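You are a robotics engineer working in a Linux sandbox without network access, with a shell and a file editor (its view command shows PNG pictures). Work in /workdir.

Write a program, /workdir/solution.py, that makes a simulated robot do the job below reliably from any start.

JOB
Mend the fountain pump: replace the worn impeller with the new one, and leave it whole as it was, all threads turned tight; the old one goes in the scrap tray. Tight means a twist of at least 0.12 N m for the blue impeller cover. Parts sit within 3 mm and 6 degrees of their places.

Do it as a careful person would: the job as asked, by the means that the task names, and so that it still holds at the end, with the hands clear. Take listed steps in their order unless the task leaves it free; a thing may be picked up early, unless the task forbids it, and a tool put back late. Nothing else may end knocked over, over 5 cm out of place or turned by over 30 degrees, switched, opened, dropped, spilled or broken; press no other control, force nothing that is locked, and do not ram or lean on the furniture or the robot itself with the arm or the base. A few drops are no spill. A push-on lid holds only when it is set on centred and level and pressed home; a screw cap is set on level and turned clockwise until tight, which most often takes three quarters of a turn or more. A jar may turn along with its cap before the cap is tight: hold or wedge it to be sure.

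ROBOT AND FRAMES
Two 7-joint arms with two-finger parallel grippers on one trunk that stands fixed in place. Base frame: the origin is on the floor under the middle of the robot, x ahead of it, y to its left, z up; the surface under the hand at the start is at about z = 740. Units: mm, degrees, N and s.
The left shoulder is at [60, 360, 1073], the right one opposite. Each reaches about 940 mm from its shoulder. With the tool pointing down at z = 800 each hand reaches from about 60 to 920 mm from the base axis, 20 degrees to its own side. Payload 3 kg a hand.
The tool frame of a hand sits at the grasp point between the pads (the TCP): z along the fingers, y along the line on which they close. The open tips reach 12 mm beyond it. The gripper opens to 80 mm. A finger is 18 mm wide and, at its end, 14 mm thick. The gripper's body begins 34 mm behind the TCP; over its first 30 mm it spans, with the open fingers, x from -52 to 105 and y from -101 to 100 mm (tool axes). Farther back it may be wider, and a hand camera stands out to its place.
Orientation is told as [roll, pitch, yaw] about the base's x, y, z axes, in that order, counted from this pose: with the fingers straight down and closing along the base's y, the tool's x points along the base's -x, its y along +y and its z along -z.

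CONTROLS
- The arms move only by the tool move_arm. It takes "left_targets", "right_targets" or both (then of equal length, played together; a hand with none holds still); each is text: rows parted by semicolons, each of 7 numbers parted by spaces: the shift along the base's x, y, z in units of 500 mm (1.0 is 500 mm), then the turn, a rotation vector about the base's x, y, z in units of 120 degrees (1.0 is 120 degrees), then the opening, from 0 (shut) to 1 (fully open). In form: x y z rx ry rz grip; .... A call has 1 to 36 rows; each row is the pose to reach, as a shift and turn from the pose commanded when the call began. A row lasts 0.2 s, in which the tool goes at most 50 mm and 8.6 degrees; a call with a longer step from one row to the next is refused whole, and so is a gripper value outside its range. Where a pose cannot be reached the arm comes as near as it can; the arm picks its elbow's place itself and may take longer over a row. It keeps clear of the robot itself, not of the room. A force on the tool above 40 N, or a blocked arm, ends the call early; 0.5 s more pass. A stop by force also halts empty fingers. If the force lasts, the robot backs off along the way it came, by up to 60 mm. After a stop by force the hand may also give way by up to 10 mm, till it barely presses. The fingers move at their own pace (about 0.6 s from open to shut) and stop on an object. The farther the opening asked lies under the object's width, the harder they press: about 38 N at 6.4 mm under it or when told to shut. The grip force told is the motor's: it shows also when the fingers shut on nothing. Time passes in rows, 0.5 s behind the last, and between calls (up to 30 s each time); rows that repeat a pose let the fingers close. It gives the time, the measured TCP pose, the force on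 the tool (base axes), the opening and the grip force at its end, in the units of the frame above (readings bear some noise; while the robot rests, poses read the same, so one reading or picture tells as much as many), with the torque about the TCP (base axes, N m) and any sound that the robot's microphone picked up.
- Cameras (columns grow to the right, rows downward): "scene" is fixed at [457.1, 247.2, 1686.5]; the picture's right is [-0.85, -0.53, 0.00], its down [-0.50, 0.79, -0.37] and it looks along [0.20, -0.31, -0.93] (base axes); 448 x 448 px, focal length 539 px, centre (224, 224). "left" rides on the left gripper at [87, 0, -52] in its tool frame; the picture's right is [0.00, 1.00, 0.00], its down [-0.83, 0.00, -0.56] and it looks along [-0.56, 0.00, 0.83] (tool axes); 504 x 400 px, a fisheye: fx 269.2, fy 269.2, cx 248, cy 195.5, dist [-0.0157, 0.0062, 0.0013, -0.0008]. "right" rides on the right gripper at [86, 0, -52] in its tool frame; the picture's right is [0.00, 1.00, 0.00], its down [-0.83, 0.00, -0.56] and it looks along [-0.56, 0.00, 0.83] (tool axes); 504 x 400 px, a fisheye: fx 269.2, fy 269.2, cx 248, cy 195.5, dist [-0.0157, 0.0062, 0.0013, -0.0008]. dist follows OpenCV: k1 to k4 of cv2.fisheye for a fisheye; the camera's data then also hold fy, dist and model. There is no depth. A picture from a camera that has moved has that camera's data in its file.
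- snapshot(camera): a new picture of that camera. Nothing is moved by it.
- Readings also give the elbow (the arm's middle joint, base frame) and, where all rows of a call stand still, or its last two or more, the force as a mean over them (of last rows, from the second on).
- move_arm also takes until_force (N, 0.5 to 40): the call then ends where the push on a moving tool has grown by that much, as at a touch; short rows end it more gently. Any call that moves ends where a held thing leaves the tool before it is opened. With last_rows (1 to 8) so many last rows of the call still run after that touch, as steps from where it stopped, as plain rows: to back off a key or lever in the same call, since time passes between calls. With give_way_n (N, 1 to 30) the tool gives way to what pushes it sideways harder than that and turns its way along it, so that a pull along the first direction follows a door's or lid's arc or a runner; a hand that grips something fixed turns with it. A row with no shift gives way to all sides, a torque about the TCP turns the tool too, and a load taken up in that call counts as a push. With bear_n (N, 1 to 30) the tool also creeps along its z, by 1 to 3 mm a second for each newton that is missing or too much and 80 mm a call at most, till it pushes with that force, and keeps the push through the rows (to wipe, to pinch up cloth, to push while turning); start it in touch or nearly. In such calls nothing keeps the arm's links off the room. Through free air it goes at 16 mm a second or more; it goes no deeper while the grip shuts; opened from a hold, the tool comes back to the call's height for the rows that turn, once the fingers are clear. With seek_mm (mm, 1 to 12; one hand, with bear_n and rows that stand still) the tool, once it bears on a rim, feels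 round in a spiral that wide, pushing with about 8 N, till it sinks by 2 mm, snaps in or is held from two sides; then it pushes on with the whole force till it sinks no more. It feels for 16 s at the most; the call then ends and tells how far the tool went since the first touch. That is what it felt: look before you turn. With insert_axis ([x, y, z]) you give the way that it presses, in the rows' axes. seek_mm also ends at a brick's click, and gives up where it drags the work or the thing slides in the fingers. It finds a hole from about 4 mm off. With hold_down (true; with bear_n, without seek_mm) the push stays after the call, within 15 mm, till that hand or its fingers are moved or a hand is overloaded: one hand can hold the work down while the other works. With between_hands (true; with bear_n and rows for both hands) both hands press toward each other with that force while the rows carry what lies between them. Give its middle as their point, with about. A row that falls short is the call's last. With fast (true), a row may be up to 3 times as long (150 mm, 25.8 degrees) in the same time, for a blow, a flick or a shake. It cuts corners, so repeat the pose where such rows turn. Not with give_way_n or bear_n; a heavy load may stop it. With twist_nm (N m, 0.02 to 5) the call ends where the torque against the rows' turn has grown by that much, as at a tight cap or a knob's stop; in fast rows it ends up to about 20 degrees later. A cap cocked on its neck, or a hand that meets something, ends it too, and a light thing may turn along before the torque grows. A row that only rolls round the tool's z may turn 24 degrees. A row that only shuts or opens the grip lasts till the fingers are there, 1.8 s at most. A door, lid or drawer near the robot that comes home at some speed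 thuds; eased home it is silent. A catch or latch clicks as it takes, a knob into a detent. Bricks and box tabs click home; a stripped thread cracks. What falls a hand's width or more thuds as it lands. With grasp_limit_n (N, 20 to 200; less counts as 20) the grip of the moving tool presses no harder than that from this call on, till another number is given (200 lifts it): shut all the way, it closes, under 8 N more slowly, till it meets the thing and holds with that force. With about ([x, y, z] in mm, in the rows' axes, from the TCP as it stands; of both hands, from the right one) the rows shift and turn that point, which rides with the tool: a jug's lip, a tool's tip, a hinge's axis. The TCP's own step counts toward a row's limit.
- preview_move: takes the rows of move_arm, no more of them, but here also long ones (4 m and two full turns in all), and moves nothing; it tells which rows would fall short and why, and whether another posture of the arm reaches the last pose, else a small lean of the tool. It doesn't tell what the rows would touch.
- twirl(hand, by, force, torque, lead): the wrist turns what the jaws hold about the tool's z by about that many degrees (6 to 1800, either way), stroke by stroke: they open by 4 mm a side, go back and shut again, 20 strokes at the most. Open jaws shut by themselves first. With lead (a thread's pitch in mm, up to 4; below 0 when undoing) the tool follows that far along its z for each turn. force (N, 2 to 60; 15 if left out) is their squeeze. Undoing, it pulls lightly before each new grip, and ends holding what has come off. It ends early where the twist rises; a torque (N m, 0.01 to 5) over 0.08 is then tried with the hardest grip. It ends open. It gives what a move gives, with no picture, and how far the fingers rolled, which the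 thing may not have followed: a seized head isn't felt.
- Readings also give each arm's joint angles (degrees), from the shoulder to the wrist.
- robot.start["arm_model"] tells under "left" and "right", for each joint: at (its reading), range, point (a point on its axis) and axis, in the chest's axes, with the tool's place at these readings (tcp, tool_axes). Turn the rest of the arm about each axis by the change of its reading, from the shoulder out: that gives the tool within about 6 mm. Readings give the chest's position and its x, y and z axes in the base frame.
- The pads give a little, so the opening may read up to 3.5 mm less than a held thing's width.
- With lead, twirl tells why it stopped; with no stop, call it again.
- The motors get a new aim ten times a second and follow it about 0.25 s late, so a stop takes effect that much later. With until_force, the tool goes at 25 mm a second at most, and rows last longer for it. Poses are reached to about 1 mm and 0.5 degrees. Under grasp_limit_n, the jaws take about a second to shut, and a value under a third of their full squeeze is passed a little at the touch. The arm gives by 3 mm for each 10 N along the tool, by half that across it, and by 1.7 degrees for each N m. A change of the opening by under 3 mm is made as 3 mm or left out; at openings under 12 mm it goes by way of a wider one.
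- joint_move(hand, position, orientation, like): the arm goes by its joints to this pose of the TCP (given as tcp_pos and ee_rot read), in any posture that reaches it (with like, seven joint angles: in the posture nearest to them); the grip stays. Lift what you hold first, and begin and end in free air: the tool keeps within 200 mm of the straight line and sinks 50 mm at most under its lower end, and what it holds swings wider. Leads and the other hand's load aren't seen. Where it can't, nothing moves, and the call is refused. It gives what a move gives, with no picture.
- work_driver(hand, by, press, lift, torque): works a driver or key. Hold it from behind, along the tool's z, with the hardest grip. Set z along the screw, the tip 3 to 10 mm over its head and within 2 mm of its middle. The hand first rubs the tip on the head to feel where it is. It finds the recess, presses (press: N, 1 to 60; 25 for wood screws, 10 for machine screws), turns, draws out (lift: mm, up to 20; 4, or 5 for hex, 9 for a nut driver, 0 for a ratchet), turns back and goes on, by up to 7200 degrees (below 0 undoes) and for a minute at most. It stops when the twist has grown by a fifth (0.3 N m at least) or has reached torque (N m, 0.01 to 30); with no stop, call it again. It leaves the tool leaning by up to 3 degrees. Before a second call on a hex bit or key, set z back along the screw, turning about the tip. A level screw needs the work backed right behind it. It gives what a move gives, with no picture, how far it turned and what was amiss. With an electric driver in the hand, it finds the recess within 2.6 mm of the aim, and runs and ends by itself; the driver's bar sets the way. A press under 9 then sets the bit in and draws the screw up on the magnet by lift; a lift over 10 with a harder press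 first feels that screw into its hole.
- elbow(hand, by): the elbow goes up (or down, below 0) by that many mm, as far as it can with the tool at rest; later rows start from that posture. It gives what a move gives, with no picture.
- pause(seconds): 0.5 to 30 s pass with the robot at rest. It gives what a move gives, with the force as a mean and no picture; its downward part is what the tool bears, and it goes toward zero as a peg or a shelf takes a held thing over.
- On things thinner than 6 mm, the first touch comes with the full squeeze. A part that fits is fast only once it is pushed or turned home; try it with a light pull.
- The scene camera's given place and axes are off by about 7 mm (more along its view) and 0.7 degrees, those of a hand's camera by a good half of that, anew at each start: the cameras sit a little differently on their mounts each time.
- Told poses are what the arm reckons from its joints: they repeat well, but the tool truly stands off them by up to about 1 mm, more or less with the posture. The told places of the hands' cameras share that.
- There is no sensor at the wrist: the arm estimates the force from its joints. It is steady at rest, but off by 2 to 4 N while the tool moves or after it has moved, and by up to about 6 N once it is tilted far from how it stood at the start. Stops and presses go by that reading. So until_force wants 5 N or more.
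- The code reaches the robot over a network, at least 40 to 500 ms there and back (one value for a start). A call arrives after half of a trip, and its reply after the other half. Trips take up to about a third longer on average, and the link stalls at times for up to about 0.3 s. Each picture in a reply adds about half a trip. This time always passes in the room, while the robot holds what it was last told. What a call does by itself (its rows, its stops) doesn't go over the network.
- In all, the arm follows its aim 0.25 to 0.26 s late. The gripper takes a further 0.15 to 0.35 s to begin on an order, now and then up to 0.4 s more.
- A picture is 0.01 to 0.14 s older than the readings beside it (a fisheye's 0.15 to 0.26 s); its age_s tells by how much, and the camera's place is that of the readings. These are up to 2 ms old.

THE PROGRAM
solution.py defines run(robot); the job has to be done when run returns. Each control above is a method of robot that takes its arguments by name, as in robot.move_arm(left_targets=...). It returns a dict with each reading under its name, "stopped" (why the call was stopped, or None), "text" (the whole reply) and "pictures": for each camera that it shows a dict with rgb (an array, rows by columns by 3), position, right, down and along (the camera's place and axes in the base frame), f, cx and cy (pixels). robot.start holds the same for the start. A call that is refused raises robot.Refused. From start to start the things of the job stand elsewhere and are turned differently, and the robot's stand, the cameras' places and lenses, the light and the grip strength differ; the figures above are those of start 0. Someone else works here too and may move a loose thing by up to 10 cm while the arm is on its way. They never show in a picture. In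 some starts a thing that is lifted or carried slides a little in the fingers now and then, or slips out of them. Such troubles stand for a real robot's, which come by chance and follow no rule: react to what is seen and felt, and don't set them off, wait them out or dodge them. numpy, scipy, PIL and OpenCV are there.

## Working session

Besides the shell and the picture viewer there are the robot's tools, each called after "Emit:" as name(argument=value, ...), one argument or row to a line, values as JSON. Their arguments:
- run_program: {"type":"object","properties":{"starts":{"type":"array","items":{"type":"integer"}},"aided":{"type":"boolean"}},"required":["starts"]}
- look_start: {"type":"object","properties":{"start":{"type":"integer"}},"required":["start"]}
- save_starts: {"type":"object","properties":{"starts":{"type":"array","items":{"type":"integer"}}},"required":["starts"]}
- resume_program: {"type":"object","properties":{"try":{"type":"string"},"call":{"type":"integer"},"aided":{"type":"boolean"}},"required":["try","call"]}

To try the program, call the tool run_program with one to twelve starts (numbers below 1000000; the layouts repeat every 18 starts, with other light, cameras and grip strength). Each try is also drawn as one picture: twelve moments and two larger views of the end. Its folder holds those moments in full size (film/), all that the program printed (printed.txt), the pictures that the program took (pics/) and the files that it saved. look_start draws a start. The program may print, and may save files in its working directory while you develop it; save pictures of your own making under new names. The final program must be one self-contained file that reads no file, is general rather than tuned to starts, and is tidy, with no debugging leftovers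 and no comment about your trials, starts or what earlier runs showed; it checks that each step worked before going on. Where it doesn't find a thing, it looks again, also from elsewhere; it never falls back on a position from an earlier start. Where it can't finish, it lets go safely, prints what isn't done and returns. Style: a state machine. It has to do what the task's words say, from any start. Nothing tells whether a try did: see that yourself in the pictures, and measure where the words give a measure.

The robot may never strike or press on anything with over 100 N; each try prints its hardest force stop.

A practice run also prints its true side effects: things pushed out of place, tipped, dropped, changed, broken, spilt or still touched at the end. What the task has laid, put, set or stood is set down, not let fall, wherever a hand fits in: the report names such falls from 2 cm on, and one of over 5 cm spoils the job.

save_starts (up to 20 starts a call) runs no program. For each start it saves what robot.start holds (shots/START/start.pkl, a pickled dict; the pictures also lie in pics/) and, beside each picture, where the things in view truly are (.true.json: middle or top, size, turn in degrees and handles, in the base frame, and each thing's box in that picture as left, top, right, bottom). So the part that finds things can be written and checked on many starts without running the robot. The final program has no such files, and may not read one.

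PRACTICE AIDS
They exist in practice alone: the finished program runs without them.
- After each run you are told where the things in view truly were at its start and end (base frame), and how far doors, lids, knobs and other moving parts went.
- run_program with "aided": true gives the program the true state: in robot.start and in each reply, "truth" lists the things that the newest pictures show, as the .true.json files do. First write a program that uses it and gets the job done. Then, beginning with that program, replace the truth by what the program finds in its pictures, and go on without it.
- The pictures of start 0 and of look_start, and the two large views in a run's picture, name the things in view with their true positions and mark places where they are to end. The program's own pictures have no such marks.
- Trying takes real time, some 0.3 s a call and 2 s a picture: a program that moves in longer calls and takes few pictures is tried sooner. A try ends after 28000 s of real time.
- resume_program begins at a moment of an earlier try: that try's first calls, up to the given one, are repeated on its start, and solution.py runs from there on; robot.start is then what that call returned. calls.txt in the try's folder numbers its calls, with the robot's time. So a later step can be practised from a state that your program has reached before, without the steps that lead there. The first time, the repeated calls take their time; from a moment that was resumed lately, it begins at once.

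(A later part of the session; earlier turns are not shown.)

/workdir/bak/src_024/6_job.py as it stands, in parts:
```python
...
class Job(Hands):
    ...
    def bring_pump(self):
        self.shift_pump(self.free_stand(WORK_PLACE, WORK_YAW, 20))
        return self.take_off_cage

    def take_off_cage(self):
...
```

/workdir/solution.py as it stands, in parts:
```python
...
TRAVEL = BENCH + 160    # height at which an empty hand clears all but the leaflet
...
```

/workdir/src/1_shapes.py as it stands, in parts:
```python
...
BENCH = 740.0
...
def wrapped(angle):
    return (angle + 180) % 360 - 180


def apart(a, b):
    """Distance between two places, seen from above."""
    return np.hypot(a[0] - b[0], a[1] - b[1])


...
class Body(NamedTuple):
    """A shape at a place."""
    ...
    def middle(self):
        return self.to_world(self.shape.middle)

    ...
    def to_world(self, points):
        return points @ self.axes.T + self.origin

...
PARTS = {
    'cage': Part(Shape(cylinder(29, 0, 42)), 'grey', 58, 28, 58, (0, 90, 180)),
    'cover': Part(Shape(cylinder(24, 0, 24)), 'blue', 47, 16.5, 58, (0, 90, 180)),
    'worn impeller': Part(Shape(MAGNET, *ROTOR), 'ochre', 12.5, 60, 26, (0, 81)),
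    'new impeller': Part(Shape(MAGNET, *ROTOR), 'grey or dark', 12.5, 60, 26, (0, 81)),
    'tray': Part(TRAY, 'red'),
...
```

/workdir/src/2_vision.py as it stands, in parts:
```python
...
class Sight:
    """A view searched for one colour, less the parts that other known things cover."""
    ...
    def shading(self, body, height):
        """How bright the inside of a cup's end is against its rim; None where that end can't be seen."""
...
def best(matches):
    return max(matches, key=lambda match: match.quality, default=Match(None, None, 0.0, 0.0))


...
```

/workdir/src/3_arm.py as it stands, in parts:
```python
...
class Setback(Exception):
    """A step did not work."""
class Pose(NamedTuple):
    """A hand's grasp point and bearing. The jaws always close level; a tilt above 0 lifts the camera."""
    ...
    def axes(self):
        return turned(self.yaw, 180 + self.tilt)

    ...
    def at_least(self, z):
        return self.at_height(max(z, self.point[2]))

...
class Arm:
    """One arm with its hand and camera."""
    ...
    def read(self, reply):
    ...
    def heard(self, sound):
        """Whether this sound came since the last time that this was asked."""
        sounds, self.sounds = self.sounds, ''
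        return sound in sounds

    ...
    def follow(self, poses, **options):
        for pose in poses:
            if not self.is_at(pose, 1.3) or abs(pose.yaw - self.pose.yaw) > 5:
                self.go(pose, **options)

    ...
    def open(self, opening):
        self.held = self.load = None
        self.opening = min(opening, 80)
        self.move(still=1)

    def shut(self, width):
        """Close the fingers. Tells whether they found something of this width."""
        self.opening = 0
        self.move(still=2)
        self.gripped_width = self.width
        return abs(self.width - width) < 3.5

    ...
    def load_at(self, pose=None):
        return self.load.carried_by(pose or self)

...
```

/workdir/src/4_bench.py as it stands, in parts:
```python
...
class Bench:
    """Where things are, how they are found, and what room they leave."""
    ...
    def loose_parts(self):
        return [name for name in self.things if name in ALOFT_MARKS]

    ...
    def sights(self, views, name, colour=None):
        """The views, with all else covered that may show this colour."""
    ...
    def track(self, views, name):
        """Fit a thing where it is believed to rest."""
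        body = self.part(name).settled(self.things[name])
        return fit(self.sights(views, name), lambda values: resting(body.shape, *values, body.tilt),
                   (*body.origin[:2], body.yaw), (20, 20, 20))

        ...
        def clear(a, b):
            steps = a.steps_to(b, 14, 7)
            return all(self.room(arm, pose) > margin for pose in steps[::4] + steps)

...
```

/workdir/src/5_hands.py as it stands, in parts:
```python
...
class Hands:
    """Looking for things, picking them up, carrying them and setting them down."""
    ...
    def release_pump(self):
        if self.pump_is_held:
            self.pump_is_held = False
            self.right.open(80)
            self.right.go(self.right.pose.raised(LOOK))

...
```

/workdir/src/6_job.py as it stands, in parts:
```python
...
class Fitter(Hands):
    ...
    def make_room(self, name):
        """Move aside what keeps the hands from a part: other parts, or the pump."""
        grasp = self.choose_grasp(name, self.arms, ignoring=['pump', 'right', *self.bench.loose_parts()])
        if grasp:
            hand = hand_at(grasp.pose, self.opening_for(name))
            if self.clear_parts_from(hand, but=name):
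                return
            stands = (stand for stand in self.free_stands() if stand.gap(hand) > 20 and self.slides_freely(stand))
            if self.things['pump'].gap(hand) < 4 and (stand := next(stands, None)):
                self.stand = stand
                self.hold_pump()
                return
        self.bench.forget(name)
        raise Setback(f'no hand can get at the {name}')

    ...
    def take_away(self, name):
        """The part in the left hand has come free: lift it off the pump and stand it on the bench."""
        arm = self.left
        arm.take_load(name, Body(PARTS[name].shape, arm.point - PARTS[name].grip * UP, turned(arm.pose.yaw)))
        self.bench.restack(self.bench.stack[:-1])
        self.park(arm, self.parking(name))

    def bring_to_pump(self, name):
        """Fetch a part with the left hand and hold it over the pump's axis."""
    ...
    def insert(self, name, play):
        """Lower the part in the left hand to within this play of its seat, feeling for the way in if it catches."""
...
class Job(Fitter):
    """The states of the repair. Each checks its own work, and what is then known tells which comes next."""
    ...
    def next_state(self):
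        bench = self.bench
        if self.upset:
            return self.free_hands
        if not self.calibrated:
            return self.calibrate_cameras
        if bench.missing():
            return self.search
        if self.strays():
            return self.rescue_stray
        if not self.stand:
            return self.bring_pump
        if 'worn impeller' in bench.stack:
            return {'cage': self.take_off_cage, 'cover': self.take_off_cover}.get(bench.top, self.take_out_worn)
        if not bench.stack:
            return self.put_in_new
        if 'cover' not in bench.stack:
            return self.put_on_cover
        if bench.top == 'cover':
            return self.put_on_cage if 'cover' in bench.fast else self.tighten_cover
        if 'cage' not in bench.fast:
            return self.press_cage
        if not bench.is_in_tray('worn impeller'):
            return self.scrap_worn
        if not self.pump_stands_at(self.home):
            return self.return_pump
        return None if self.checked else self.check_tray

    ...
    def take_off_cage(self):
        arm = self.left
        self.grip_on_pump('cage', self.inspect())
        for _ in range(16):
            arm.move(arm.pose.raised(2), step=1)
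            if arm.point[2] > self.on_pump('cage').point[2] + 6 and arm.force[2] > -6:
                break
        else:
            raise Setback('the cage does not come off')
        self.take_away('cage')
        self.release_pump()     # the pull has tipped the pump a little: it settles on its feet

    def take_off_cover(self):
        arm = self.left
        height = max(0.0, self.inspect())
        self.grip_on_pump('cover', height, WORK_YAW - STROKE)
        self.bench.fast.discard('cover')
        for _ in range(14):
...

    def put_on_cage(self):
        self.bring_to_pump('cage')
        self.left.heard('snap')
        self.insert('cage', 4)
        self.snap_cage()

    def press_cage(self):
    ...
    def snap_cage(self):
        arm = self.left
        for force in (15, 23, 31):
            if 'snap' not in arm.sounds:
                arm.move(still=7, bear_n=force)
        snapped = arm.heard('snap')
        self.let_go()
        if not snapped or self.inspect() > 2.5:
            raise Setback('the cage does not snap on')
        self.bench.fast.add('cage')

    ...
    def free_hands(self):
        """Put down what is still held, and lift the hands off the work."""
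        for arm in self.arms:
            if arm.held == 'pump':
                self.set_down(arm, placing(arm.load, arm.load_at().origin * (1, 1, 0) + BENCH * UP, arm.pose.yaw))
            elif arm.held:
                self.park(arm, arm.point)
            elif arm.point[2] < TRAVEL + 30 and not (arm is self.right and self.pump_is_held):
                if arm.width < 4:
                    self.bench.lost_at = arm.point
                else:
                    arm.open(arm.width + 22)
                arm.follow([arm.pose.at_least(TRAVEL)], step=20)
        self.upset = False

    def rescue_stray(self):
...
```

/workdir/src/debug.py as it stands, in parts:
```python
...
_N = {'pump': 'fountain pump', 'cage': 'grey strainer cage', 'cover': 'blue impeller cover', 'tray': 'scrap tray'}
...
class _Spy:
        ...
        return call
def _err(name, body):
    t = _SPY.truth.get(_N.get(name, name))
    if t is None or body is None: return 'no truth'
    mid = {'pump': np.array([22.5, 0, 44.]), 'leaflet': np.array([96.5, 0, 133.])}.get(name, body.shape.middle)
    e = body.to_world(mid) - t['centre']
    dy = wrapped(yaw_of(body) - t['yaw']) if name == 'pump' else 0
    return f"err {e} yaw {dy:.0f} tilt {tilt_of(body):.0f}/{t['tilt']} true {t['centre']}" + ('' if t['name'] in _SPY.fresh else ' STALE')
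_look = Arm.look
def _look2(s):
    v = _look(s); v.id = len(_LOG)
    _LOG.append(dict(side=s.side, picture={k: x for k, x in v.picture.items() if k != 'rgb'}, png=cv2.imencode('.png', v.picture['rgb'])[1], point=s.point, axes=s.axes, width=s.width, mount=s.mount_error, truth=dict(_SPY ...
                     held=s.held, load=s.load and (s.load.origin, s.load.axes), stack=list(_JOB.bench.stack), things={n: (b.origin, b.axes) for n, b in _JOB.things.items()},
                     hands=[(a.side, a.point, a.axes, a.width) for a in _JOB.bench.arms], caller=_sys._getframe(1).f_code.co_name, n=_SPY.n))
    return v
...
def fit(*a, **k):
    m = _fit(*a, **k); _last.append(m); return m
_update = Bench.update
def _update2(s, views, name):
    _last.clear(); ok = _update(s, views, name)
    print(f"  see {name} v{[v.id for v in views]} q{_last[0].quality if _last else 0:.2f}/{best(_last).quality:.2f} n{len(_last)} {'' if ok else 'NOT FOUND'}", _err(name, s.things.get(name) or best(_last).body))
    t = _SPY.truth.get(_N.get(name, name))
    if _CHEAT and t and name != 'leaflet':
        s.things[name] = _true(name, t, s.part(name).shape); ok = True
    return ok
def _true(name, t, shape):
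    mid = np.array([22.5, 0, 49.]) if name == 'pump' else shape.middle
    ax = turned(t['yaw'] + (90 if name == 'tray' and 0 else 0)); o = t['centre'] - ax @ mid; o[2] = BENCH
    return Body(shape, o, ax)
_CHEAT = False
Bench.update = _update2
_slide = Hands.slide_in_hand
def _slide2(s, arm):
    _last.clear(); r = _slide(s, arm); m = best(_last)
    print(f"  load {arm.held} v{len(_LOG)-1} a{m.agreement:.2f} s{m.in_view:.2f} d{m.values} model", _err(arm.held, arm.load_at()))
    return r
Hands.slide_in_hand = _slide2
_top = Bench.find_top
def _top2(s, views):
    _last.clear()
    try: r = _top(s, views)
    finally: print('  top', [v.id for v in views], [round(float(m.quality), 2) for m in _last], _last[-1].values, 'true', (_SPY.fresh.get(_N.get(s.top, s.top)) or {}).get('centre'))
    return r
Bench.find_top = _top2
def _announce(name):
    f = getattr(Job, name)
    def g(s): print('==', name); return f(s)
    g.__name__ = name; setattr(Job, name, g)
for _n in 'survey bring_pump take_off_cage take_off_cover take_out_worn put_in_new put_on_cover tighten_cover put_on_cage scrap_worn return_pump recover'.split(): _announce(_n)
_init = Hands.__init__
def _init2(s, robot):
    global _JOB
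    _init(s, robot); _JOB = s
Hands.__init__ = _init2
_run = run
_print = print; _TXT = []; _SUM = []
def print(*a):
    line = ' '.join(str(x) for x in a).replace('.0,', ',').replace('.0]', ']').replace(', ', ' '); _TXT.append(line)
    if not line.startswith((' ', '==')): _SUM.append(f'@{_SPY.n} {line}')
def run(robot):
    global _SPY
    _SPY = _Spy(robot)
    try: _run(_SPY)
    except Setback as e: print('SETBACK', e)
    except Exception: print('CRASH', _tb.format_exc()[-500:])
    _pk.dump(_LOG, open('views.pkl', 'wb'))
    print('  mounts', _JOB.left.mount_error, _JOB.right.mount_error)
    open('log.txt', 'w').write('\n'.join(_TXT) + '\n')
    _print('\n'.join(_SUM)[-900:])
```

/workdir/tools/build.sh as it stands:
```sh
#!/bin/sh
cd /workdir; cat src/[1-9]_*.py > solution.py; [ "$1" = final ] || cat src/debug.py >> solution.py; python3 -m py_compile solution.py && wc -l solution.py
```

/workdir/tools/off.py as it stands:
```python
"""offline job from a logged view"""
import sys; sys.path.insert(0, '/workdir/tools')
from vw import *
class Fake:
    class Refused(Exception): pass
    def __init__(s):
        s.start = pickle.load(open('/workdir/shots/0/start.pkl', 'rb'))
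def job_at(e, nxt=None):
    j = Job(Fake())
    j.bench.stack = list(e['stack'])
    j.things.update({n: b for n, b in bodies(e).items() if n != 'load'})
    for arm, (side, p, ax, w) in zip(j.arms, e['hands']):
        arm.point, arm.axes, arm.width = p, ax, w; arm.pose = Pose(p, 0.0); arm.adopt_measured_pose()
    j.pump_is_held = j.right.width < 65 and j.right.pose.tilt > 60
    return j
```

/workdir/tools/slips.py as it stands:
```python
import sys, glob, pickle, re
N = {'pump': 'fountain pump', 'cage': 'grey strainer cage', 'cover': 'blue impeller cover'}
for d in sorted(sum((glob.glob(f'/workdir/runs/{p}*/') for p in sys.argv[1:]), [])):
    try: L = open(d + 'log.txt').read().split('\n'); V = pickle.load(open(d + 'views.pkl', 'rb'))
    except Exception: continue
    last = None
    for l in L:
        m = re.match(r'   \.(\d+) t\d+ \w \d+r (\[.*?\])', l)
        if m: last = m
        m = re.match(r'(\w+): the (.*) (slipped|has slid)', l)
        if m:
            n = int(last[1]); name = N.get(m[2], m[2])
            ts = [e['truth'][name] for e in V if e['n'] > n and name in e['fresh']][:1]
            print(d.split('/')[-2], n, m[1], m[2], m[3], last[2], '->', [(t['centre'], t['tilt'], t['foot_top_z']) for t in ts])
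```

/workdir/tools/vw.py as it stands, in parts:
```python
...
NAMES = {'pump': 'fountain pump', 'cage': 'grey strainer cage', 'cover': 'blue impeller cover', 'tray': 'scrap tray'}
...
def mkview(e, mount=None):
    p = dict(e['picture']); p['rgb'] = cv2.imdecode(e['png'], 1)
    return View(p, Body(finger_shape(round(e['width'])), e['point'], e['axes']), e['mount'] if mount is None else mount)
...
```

```bash
cd /workdir && python3 - <<'E'
p='src/6_job.py'; s=open(p).read()
s=s.replace('''        self.take_away('cage')
        self.release_pump()     # the pull has tipped the pump a little: it settles on its feet

    def take_off_cover(self):
        arm = self.left
''','''        self.take_away('cage')

    def take_off_cover(self):
        arm = self.left
        if self.pump_is_held:
            self.right.open(66)     # pulling the cage off has tipped the pump a little: let it settle on its feet
            self.right.shut(58)
''')
s=s.replace('''            return self.press_cage
''','''            return self.take_off_cage
''')
a=s.index('    def put_on_cage'); b=s.index('        for force in (15, 23, 31)')
s=s[:a]+'''    def put_on_cage(self):
        arm = self.left
        self.bring_to_pump('cage')
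        arm.heard('snap')
        self.insert('cage', 4)
'''+s[b:]
s=s.replace('''                arm.follow([arm.pose.at_least(TRAVEL)], step=20)
        self.upset = False''','''                arm.follow([arm.pose.at_least(TRAVEL)], step=20)
                arm.open(80)
        self.upset = False''')
s=s.replace("ignoring=['pump', 'right', *self.bench.loose_parts()]","ignoring=['pump', *self.bench.loose_parts()]")
open(p,'w').write(s)

p='src/debug.py'; s=open(p).read()
a=s.index('def _err(name'); b=s.index('_look = Arm.look')
s=s[:a]+'''def _err(name, body):
    t = _SPY.truth.get(_N.get(name, name))
    if t is None or body is None: return 'no truth'
    mid = {'pump': np.array([22.5, 0, 44.]), 'leaflet': np.array([96.5, 0, 133.])}.get(name, body.shape.middle)
    e = body.to_world(mid) - t['centre']
    dy = f" yaw {wrapped(body.yaw - t['yaw']):.0f}" if name == 'pump' else ''
    return f"err {e}{dy} tilt {body.tilt:.0f}/{t['tilt']} true {t['centre']}" + ('' if t['name'] in _SPY.fresh else ' STALE')
'''+s[b:]
s=s.replace("caller=_sys._getframe(1).f_code.co_name","caller=_sys._getframe(1).f_code.co_name, lost_at=_JOB.bench.lost_at")
a=s.index('_update = Bench.update'); b=s.index('_init = Hands.__init__')
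s=s[:a]+'''_update = Bench.update
def _update2(s, views, name):
    _last.clear(); _SH.clear(); ok = _update(s, views, name)
    print(f"  see {name} v{[v.id for v in views]} q{_last[0].quality if _last else 0:.2f}/{best(_last).quality:.2f} n{len(_last)} {'' if ok else 'NOT FOUND'}", _err(name, s.things.get(name) or best(_last).body), *_SH)
    return ok
Bench.update = _update2
_SH = []; _shading = Sight.shading
def _shading2(s, body, height):
    r = _shading(s, body, height)
    if r is not None: _SH.append(f'shade{height:.0f}={r:.2f}')
    return r
Sight.shading = _shading2
_slide = Hands.has_slid
def _slide2(s, arm):
    _last.clear(); r = _slide(s, arm); m = best(_last)
    print(f"  load {arm.held} v{len(_LOG)-1} a{m.agreement:.2f} s{m.in_view:.2f} d{m.values} model", _err(arm.held, arm.load_at()))
    return r
Hands.has_slid = _slide2
_top = Bench.seen_on_pump
def _top2(s, views, name):
    r = _top(s, views, name)
    print('  top', name, [v.id for v in views], f'q{_last[-1].quality:.2f}', _last[-1].values, r is not None, 'true', (_SPY.fresh.get(_N.get(name, name)) or {}).get('centre'))
    return r
Bench.seen_on_pump = _top2
_next = Job.next_state
def _next2(s):
    st = _next(s); print('==', st and st.__name__); return st
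Job.next_state = _next2
_pick = Hands.pick
def _pick2(s, g):
    print(f'  pick {g.name} {g.arm.side} {g.pose.point} yaw {g.pose.yaw:.0f} tilt {g.pose.tilt:.0f} body yaw {s.things[g.name].yaw:.0f} tilt {s.things[g.name].tilt:.0f}'); return _pick(s, g)
Hands.pick = _pick2
_set = Hands.set_down
def _set2(s, arm, g):
    print(f'  put {arm.held} {g.point} yaw {g.yaw:.0f} tilt {g.tilt:.0f}'); return _set(s, arm, g)
Hands.set_down = _set2
_DROPS = 0; _PH = 0.3; _PL = 0.1; _WHO = ('cage', 'cover', 'worn impeller', 'new impeller')
_move = Arm.move
def _move2(s, goal=None, step=45, turn=8, still=0, **o):
    global _DROPS
    if _DROPS and s.held in _WHO and goal and not o and apart(goal.point, s.pose.point) > 40:
        if _RNG.random() < (_PH if s.load_at().lowest > BENCH + 60 else _PL):
            _DROPS -= 1; f = _RNG.random() ** 1.5
            if apart(goal.point, _JOB.things['pump'].origin) < 10: f = 1 - f
            name, s.held = s.held, None
            _move(s, Pose(*(a + (b - a) * f for a, b in zip(s.pose, goal))), step, turn)
            s.open(s.width + 12); s.shut(0)
            raise Setback(f'the {name} slipped (TEST DROP)')
    return _move(s, goal, step, turn, still, **o)
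Arm.move = _move2
'''+s[b:]
s=s.replace('''    global _SPY
    _SPY = _Spy(robot)
''','''    global _SPY, _RNG
    _SPY = _Spy(robot); _RNG = np.random.default_rng(int(robot.start['pictures']['left']['rgb'].sum()))
''').replace("[-900:]","[-1100:]").replace("_tb.format_exc()[-500:]","_tb.format_exc()[-700:]")
open(p,'w').write(s)
E
sed -i 's/yaw_of(\([a-z_]*\))/\1.yaw/g' tools/off.py; python3 - <<'E'
p='/workdir/tools/off.py'; s=open(p).read()
s=s.replace("class Fake:","class Fake:\n    def preview_move(s, **k): return {'text': ''}")
s=s.replace("    return j","    j.make_way_for = lambda arm: None; j.bench.lost_at = e.get('lost_at')\n    return j")
open(p,'w').write(s)
E
cat > /tmp/t6.py <<'E'
import sys, time; sys.path.insert(0, '/workdir/tools')
from off import *
runs = [p.split('/')[-2] for p in sorted(glob.glob('/workdir/runs/02[24]*/views.pkl'))]
sh = {}; sl = []
for r in runs:
    log = pickle.load(open(f'/workdir/runs/{r}/views.pkl', 'rb'))
    for e in log:
        for name in ('cage', 'cover'):
            t = e['truth'].get(NAMES[name])
            if name in e['things'] and NAMES[name] in e['fresh'] and e['caller'] == 'confirm' and apart(e['point'], t['centre']) < 15:
                j = job_at(e); v = mkview(e); b = j.bench.track([v], name).body
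                sh.setdefault((name, t['tilt']), []).append(Sight(v, 'grey', [v.fingers]).shading(b, 2 * b.shape.middle[2]))
        if e['caller'] == 'slide_in_hand':
            j = job_at(e); arm = j.left; arm.held = e['held']; arm.load = Body(PARTS[e['held']].shape, *e['load']); v = mkview(e)
            load = arm.load_at(); across = np.cross(load.middle - v.eye, arm.axes[:, 1]); across /= np.linalg.norm(across)
            m = best(fit(j.bench.sights([v], arm.held), lambda shift: load._replace(origin=load.origin + across * shift), [g], [5]) for g in (0, -7, 7))
            t = e['truth'][NAMES.get(arm.held, arm.held)]
            sl.append((arm.held, round(float(m.values[0]), 1), round(float(m.agreement), 2), round(float(m.in_view), 2), round(float(np.linalg.norm(load.middle - t['centre'])), 1)))
for k, v in sh.items(): print(k, sorted(round(float(x), 2) for x in v if x), v.count(None))
for n in ('cage', 'cover', 'new impeller'): print(n, [x[1:] for x in sl if x[0] == n])
E
python3 /tmp/t6.py
```

```text
('cage', 0) [0.84, 0.89, 0.89, 0.9, 0.9, 0.91, 0.91, 0.92, 0.92, 0.93, 0.94, 0.95, 0.95, 0.95, 0.95, 0.95, 0.95, 0.96, 0.96, 0.96, 0.96, 0.96, 0.97, 0.97, 0.97, 0.97, 0.98, 0.98] 0
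('cover', 0) [0.91, 0.93, 0.94, 0.95, 0.95, 0.95, 0.95, 0.95, 0.95, 0.96, 0.96, 0.96, 0.96, 0.96, 0.97, 0.97, 0.97, 0.97, 0.97, 0.98, 0.98, 0.98, 0.98, 0.98, 0.99, 0.99, 1.0] 0
('cage', 180) [0.27, 0.27, 0.29, 0.31, 0.32, 0.33, 0.34, 0.34, 0.35, 0.36, 0.36, 0.36, 0.37, 0.37, 0.37, 0.37, 0.37, 0.38, 0.39, 0.43] 0
cage [(0.4, 0.88, 0.52, 0.5), (0.2, 0.77, 0.48, 0.5), (-0.2, 0.79, 0.43, 0.8), (0.1, 0.54, 0.33, 2.3), (0.1, 0.73, 0.33, 1.4), (0.2, 0.62, 0.4, 2.3), (0.5, 0.75, 0.43, 2.1), (0.4, 0.82, 0.39, 1.8), (0.6, 0.78, 0.4, 1.7), (0.5, 0.83, 0.5, 0.5), (0.2, 0.81, 0.38, 0.6), (0.3, 0.66, 0.55, 0.6), (-7.1, 0.27, 0.66, 14.4), (0.6, 0.58, 0.44, 0.5), (1.0, 0.77, 0.41, 0.8)]
cover [(0.4, 0.73, 0.62, 0.3), (0.0, 0.86, 0.64, 0.7), (0.1, 0.85, 0.51, 1.9), (0.3, 0.83, 0.65, 0.6), (0.5, 0.86, 0.45, 1.3), (0.4, 0.82, 0.64, 0.8), (-0.2, 0.81, 0.64, 1.3), (-0.2, 0.77, 0.65, 1.1)]
new impeller [(0.6, 0.62, 0.54, 0.7), (0.9, 0.56, 0.35, 0.9), (0.7, 0.74, 0.48, 0.8), (1.0, 0.62, 0.34, 1.0), (0.3, 0.64, 0.57, 0.5), (0.4, 0.77, 0.55, 0.6), (0.5, 0.74, 0.55, 0.4), (0.4, 0.74, 0.34, 1.1), (0.6, 0.71, 0.52, 1.2), (0.2, 0.62, 0.29, 0.5), (0.7, 0.56, 0.35, 1.1), (0.3, 0.63, 0.51, 0.8)]
```

```bash
cd /workdir && tools/build.sh && python3 -c "import solution"
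cat > tools/lg.sh <<'E'
#!/bin/bash
# lg.sh RUN from to : log without moves between call numbers
awk -v a=${2:-0} -v b=${3:-99999} -v m=${4:-0} '/^   \.[0-9]/{n=substr($1,2)+0; if(!m) next} n>=a && n<=b {print (/^   \./?"":n) $0}' /workdir/runs/$1/log.txt | cut -c1-170
E
chmod +x tools/lg.sh
```

```text
1688 solution.py
```

Emit:
run_program(
  starts=[2,4,10,11,12,13],
  aided=true,
)

```text
start 2: the program ran to its end; ended at 576 s after 379 calls; force stops 2, the hardest at 81 N; side effects: none; picture: runs/025_start2/film.png
truly, at the start (base frame, mm): fountain pump middle [715.0, 73.0, 784.0], turned -55.0 degrees; new impeller middle [723.0, 339.0, 773.0], turned -6.0 degrees; blue impeller cover middle [702.0, 91.0, 810.0], turned -55.0 degrees; grey strainer cage middle [702.0, 91.0, 819.0], turned -55.0 degrees; scrap tray top [720.0, -93.0, 744.0], turned -175.0 degrees; scrap tray middle [720.0, -93.0, 757.0], turned -175.0 degrees
truly, at the end (base frame, mm): fountain pump middle [714.0, 73.0, 784.0], turned -57.0 degrees; blue impeller cover middle [701.0, 92.0, 810.0], turned -84.0 degrees; grey strainer cage middle [701.0, 92.0, 819.0], turned -84.0 degrees; worn impeller middle [722.0, -95.0, 777.0], turned -85.0 degrees; scrap tray top [720.0, -93.0, 744.0], turned -175.0 degrees
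@107 take_off_cover: the left hand did not get to its pose
@108 free_hands: the cover slipped out of the fingers

start 4: the program ran to its end; ended at 796 s after 526 calls; force stops 0; side effects: none; picture: runs/025_start4/film.png
truly, at the start (base frame, mm): fountain pump middle [731.0, 115.0, 784.0], turned -114.0 degrees; new impeller middle [870.0, 254.0, 773.0], turned -125.0 degrees; blue impeller cover middle [740.0, 136.0, 810.0], turned -114.0 degrees; grey strainer cage middle [740.0, 136.0, 819.0], turned -114.0 degrees; scrap tray top [710.0, -135.0, 744.0], turned -90.0 degrees; scrap tray middle [710.0, -135.0, 757.0], turned -90.0 degrees; leaflet middle [930.0, -15.0, 873.0], turned -85.0 degrees
truly, at the end (base frame, mm): fountain pump middle [730.0, 117.0, 784.0], turned -117.0 degrees; blue impeller cover middle [740.0, 137.0, 810.0], turned -179.0 degrees; grey strainer cage middle [740.0, 137.0, 819.0], turned -143.0 degrees; worn impeller middle [712.0, -137.0, 777.0], turned 171.0 degrees; scrap tray top [710.0, -135.0, 744.0], turned -90.0 degrees
@28 bring_pump: the left hand did not get to its pose
@162 put_in_new: the new impeller does not rest where or how it was believed to
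@167 put_in_new: no hand can get at the new impeller
@201 put_in_new: the new impeller does not rest where or how it was believed to
@206 put_in_new: no hand can get at the new impeller
@238 put_in_new: the new impeller does not rest where or how it was believed to
@243 put_in_new: no hand can get at the new impeller
@409 put_on_cage: the cage does not rest where or how it was believed to

start 10: the program ran to its end; ended at 648 s after 435 calls; force stops 0; side effects: none; picture: runs/025_start10/film.png
truly, at the start (base frame, mm): fountain pump middle [584.0, 68.0, 784.0], turned -120.0 degrees; new impeller middle [699.0, 59.0, 773.0], turned 147.0 degrees; blue impeller cover middle [595.0, 87.0, 810.0], turned -120.0 degrees; grey strainer cage middle [595.0, 87.0, 819.0], turned -120.0 degrees; scrap tray top [710.0, -235.0, 744.0], turned -90.0 degrees; scrap tray middle [710.0, -235.0, 757.0], turned -90.0 degrees
truly, at the end (base frame, mm): fountain pump middle [584.0, 69.0, 784.0], turned -121.0 degrees; blue impeller cover middle [595.0, 88.0, 810.0], turned -90.0 degrees; grey strainer cage middle [595.0, 88.0, 819.0], turned -150.0 degrees; worn impeller middle [712.0, -237.0, 777.0], turned -176.0 degrees; scrap tray top [710.0, -235.0, 744.0], turned -90.0 degrees; scrap tray middle [710.0, -235.0, 757.0], turned -90.0 degrees
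@184 put_on_cover: the cover does not rest where or how it was believed to
@383 return_pump: the left hand did not get to its pose

start 11: the program ran to its end; ended at 625 s after 359 calls; force stops 0; side effects: none; picture: runs/025_start11/film.png
truly, at the start (base frame, mm): fountain pump middle [754.0, 200.0, 784.0], turned -38.0 degrees; new impeller middle [742.0, 87.0, 773.0], turned 19.0 degrees; blue impeller cover middle [736.0, 213.0, 810.0], turned -38.0 degrees; grey strainer cage middle [736.0, 213.0, 819.0], turned -38.0 degrees; scrap tray top [760.0, -185.0, 744.0], turned -90.0 degrees; scrap tray middle [760.0, -185.0, 757.0], turned -90.0 degrees
truly, at the end (base frame, mm): fountain pump middle [752.0, 201.0, 784.0], turned -36.0 degrees; blue impeller cover middle [734.0, 215.0, 810.0], turned -96.0 degrees; grey strainer cage middle [734.0, 215.0, 819.0], turned -64.0 degrees; worn impeller middle [765.0, -190.0, 777.0], turned 180.0 degrees; scrap tray top [760.0, -185.0, 744.0], turned -90.0 degrees

start 12: the program ran to its end; ended at 610 s after 388 calls; force stops 0; side effects: none; picture: runs/025_start12/film.png
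truly, at the start (base frame, mm): fountain pump middle [748.0, 35.0, 784.0], turned -157.0 degrees; new impeller middle [850.0, -5.0, 773.0], turned -173.0 degrees; blue impeller cover middle [769.0, 44.0, 810.0], turned -157.0 degrees; grey strainer cage middle [769.0, 44.0, 819.0], turned -157.0 degrees; scrap tray top [810.0, -285.0, 744.0], turned -90.0 degrees; scrap tray middle [810.0, -285.0, 757.0], turned -90.0 degrees
truly, at the end (base frame, mm): fountain pump middle [748.0, 36.0, 784.0], turned -159.0 degrees; blue impeller cover middle [769.0, 44.0, 810.0], turned 139.0 degrees; grey strainer cage middle [769.0, 44.0, 819.0], turned 172.0 degrees; worn impeller middle [809.0, -288.0, 777.0], turned 179.0 degrees; scrap tray top [810.0, -285.0, 744.0], turned -90.0 degrees

start 13: the program ran to its end; ended at 739 s after 457 calls; force stops 0; side effects: fp scrap was pushed out of place; picture: runs/025_start13/film.png
truly, at the start (base frame, mm): fountain pump middle [664.0, -14.0, 784.0], turned -89.0 degrees; new impeller middle [651.0, 80.0, 773.0], turned -51.0 degrees; blue impeller cover middle [663.0, 9.0, 810.0], turned -89.0 degrees; grey strainer cage middle [663.0, 9.0, 819.0], turned -89.0 degrees; scrap tray top [710.0, -235.0, 744.0], turned -90.0 degrees; scrap tray middle [710.0, -235.0, 757.0], turned -90.0 degrees; leaflet middle [890.0, 75.0, 873.0], turned -93.0 degrees
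truly, at the end (base frame, mm): fountain pump middle [664.0, -13.0, 784.0], turned -90.0 degrees; blue impeller cover middle [664.0, 10.0, 810.0], turned -151.0 degrees; grey strainer cage middle [664.0, 10.0, 819.0], turned -117.0 degrees; worn impeller middle [761.0, -235.0, 759.0], turned 74.0 degrees; scrap tray top [761.0, -235.0, 744.0], turned -90.0 degrees; scrap tray middle [761.0, -235.0, 757.0], turned -90.0 degrees
@27 bring_pump: the left hand did not get to its pose
@315 scrap_worn: the worn impeller slipped out of the fingers
```

```bash
cd /workdir && tools/lg.sh 025_start2 100 116 1; echo; tools/lg.sh 025_start13 306 460 | head -50; echo; tools/lg.sh 025_start4 150 260
```

```text
   .100 t163 l 2r [480.1 39.5 818.8] [0 0.1 -43.6] w57.9 F[-0.76 1.26 1.64] T-0.22   
   .101 t166 l 12r [479.3 39.4 818.7] [-0.1 0.1 -135.9] w57.9 F[-1.3 0.1 0.2] T-0.03   
   .102 t168 l 3r [479.5 39.5 818.7] [-0.1 0.1 -136] w47.0 F[-1.38 0.06 0.58] T-0.01   
   .103 t169 l 6r [479.8 39.6 819.3] [-0.2 -0.1 -43.5] w47.0 F[3.2 -2.2 2.6] T-0.14   
   .104 t171 l 8r [479.8 39.8 833.2] [-0.2 0 -43.9] w47.0 F[-0.7 1 1.3] T-0.23 until_force=7  
   .105 t173 l 3r [479.1 39.4 860.4] [-0.2 0 -43.9] w47.0 F[-0.2 0.2 0.3] T-0.29   
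   .106 t174 l 4r [478.8 129.9 860.2] [-0.2 0 -44] w47.0 F[0.4 -1.8 0.8] T-0.08   
   .107 t176 l 4r [480.3 129.7 776.2] [-0.5 0.1 -43.9] w44.0 F[0.5 -0.6 0.5] T0.05  the force on the tool passed its limit at 81 N 
107take_off_cover: the left hand did not get to its pose
107== free_hands
   .108 t178 l 1r [479.9 128.1 776] [0 0.1 -44] w24.3 F[0.3 1 4] T-0.17  the force on the tool passed its limit at 45 N 
108free_hands: the cover slipped out of the fingers
108== free_hands
   .109 t179 l 2r [479.8 128.2 776] [-0.1 0.1 -44] w46.7 F[-0.93 0.07 1.64] T-0.11   
   .110 t181 l 7r [479.4 128.2 899.5] [-0.1 0.1 -44] w46.7 F[-0.4 -0.1 1.1] T-0.26   
   .111 t182 l 2r [479.4 127.9 899.7] [-0.1 0.1 -44] w79.7 F[-0.56 -0.18 1.17] T-0.27   
111== search
   .112 t184 l 5r [695.6 96.2 939.8] [-0.1 5.1 -50.1] w79.7 F[-0.9 -1.3 1.2] T-0.15   
   .115 t188 l 11r [734.3 95 939.3] [0.1 4.9 -130.3] w79.7 F[-0.8 -0.4 0.8] T-0.2   
115  top cover [13 14] q0.30 [475.5 111.1 708.5] False true [473 110 752]
115  see cover v[13 14] q0.60/0.69 n22  err [-4.  -0.9  0. ] tilt 0/0 true [473 110 752] shade24=0.85
115== take_out_worn

308  see worn impeller v[44] q0.68/0.68 n1  err [-3.   0.9  0. ] tilt 0/0 true [591 139 773]
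315scrap_worn: the worn impeller slipped out of the fingers
315== free_hands
317== search
324  top worn impeller [45 46] q0.45 [566.   17.8 721.5] False true [662 -43 755]
324  see worn impeller v[45 46] q0.21/0.70 n14  err [-1.2  0.9 -0.3] tilt 81/81 true [662 -43 755]
324== scrap_worn
327  pick worn impeller right [660.7 -67.5 758.7] yaw 90 tilt 0 body yaw -90 tilt 81
329  see worn impeller v[47] q0.77/0.77 n1  err [-1.6  0.3 -0.3] tilt 81/81 true [662 -43 755]
332  see worn impeller v[48] q0.73/0.73 n1  err [-1.6  0.4 -0.3] tilt 81/81 true [662 -43 755]
340  put worn impeller [616.8 159.8 798.3] yaw 150 tilt 81
344  see worn impeller v[49] q0.81/0.81 n1  err [-2.9  1.4  0. ] tilt 0/0 true [619 158 773]
   .preview right hand would fall short: row 2 3 4 5 (row 2: the arm would meet the other arm; short by 0.0 mm and 52.0 degrees; another posture of the arm reaches the l
   .preview right hand would fall short: row 2 3 4 5 6 (row 2: the arm would meet the other arm; short by 0.0 mm and 41.0 degrees; another posture of the arm reaches th
   .preview right hand would fall short: row 2 3 4 5 (row 2: the arm would meet the other arm; short by 0.0 mm and 48.0 degrees; another posture of the arm reaches the l
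   .preview right hand would fall short: row 2 3 4 5 6 (row 2: the arm would meet the other arm; short by 0.0 mm and 45.0 degrees; another posture of the arm reaches th
   .preview right hand would fall short: row 2 3 4 5 (row 2: the arm would meet the other arm; short by 0.0 mm and 44.0 degrees; another posture of the arm reaches the l
   .preview right hand would fall short: row 2 3 4 5 6 (row 2: the arm would meet the other arm; short by 0.0 mm and 48.0 degrees; another posture of the arm reaches th
   .preview right hand would fall short: row 2 3 4 5 (row 2: the arm would meet the other arm; short by 0.0 mm and 40.0 degrees; another posture of the arm reaches the l
   .preview right hand would fall short: row 2 3 4 5 6 (row 2: the arm would meet the other arm; short by 0.0 mm and 51.0 degrees; another posture of the arm reaches th
   .preview right hand would fall short: row 2 3 4 5 (row 2: the arm would meet the other arm; short by 0.0 mm and 36.0 degrees; another posture of the arm reaches the l
   .preview right hand would fall short: row 2 3 4 (row 2: the arm would meet the other arm; short by 0.0 mm and 50.0 degrees; another posture of the arm reaches the last
   .preview right hand would fall short: row 2 3 4 (row 2: the arm would meet the other arm; short by 0.0 mm and 46.0 degrees; another posture of the arm reaches the last
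   .preview right hand would fall short: row 2 3 4 (row 2: the arm would meet the other arm; short by 0.0 mm and 41.0 degrees; another posture of the arm reaches the last
349  pick worn impeller left [616.1 159.4 800. ] yaw -60 tilt 0 body yaw -29 tilt 0
351  see worn impeller v[50] q0.85/0.85 n1  err [-0.5  0.5  0. ] tilt 0/0 true [619 158 773]
355  see worn impeller v[51] q0.77/0.77 n1  err [-0.7  0.4  0. ] tilt 0/0 true [619 158 773]
361  put worn impeller [591.4 135.3 800.1] yaw -90 tilt 0
365  see worn impeller v[52] q0.83/0.83 n1  err [-0.3  0.8  0. ] tilt 0/0 true [591 134 773]
369  pick worn impeller right [590.7 134.8 800. ] yaw 0 tilt 0 body yaw -54 tilt 0
371  see worn impeller v[53] q0.81/0.81 n1  err [-2.   1.2  0. ] tilt 0/0 true [591 134 773]
375  see worn impeller v[54] q0.66/0.66 n1  err [-2.5  1.2  0. ] tilt 0/0 true [591 134 773]
384  see tray v[55] q0.81/0.81 n1  err [0.6 1.1 0. ] tilt 0/0 true [760 -235 757]
387  see tray v[56] q0.74/0.74 n1  err [-0.5  1.4  0. ] tilt 0/0 true [761 -235 757]
387  put worn impeller [ 760.9 -233.9  804.2] yaw 0 tilt 0
394  see worn impeller v[57] q0.34/0.64 n8  err [ 1.5  0.3 -4.3] tilt 81/81 true [761 -235 759]
394== return_pump
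398  pick pump left [481.5  34.9 826. ] yaw -60 tilt 0 body yaw -90 tilt 0
400  see pump v[58] q0.82/0.82 n1  err [ 0.6 -0.1  0. ] yaw -0 tilt 0/0 true [481 12 784]
404  see pump v[59] q0.79/0.79 n1  err [ 0.8 -0.4  0. ] yaw -0 tilt 0/0 true [481 12 784]
410  put pump [663.9   8.2 826.3] yaw -57 tilt -0
414  see pump v[60] q0.77/0.77 n1  err [ 0.4 -0.2  0. ] yaw 0 tilt 0/0 true [664 -13 784]
414== check_tray
419  see tray v[61] q0.75/0.75 n1  err [0.  1.1 0. ] tilt 0/0 true [761 -235 757]
419  see worn impeller v[62] q0.68/0.68 n1  err [ 2.2 -0.1 -4.3] tilt 81/81 true [761 -235 759]
419== None
426  mounts [-2.4 -2.1  7. ] [ 0.4 -0.4 -0.6]

151  see worn impeller v[19] q0.81/0.81 n1  err [0.7 0.1 0. ] tilt 0/0 true [587 141 773]
151== put_in_new
151  pick new impeller left [869.7 252.7 802.4] yaw -60 tilt -20 body yaw 6 tilt 0
156  see new impeller v[20] q0.57/0.57 n1  err [-0.8  1.   0. ] tilt 0/0 true [870 254 773]
160  see new impeller v[21] q0.48/0.77 n22  err [ 107.1 -228.9  -18.3] tilt 81/0 true [870 254 773]
160put_in_new: the new impeller does not rest where or how it was believed to
160== free_hands
165== put_in_new
167put_in_new: no hand can get at the new impeller
167== free_hands
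172== search
183  top new impeller [22 23] q0.00 [482.4  53.7 740.4] False true [870 254 773]
183  see new impeller v[22 23] q0.80/0.80 n28  err [-1.8 -1.3  0. ] tilt 0/0 true [870 254 773]
183== put_in_new
188  see pump v[24] q0.71/0.71 n1  err [-0.6  1.7  0. ] yaw 0 tilt 0/0 true [479 18 784]
193  pick new impeller left [868.2 252.7 802.4] yaw -60 tilt -20 body yaw 18 tilt 0
195  see new impeller v[25] q0.62/0.62 n1  err [-0.7  0.6  0. ] tilt 0/0 true [870 254 773]
199  see new impeller v[26] q0.47/0.75 n22  err [  95.9 -194.4    0. ] tilt 0/0 true [870 254 773]
199put_in_new: the new impeller does not rest where or how it was believed to
199== free_hands
204== put_in_new
206put_in_new: no hand can get at the new impeller
206== free_hands
211== search
220  top new impeller [27 28] q0.00 [482.9  54.7 740.4] False true [870 254 773]
220  see new impeller v[27 28] q0.80/0.80 n28  err [-2.4 -1.7  0. ] tilt 0/0 true [870 254 773]
220== put_in_new
225  see pump v[29] q0.75/0.75 n1  err [-0.2  2.   0. ] yaw -0 tilt 0/0 true [478 17 784]
230  pick new impeller left [867.6 252.3 802.4] yaw -60 tilt -20 body yaw 7 tilt 0
232  see new impeller v[30] q0.61/0.61 n1  err [-0.9  0.6  0. ] tilt 0/0 true [870 254 773]
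236  see new impeller v[31] q0.49/0.73 n22  err [ 118.1 -238.7  -18.3] tilt 81/0 true [870 254 773]
236put_in_new: the new impeller does not rest where or how it was believed to
236== free_hands
241== put_in_new
243put_in_new: no hand can get at the new impeller
243== free_hands
248== search
257  top new impeller [32 33] q0.00 [482.6  54.2 740.4] False true [870 254 773]
257  see new impeller v[32 33] q0.82/0.82 n35  err [-1.4 -1.4  0. ] tilt 0/0 true [870 254 773]
257== put_in_new
```

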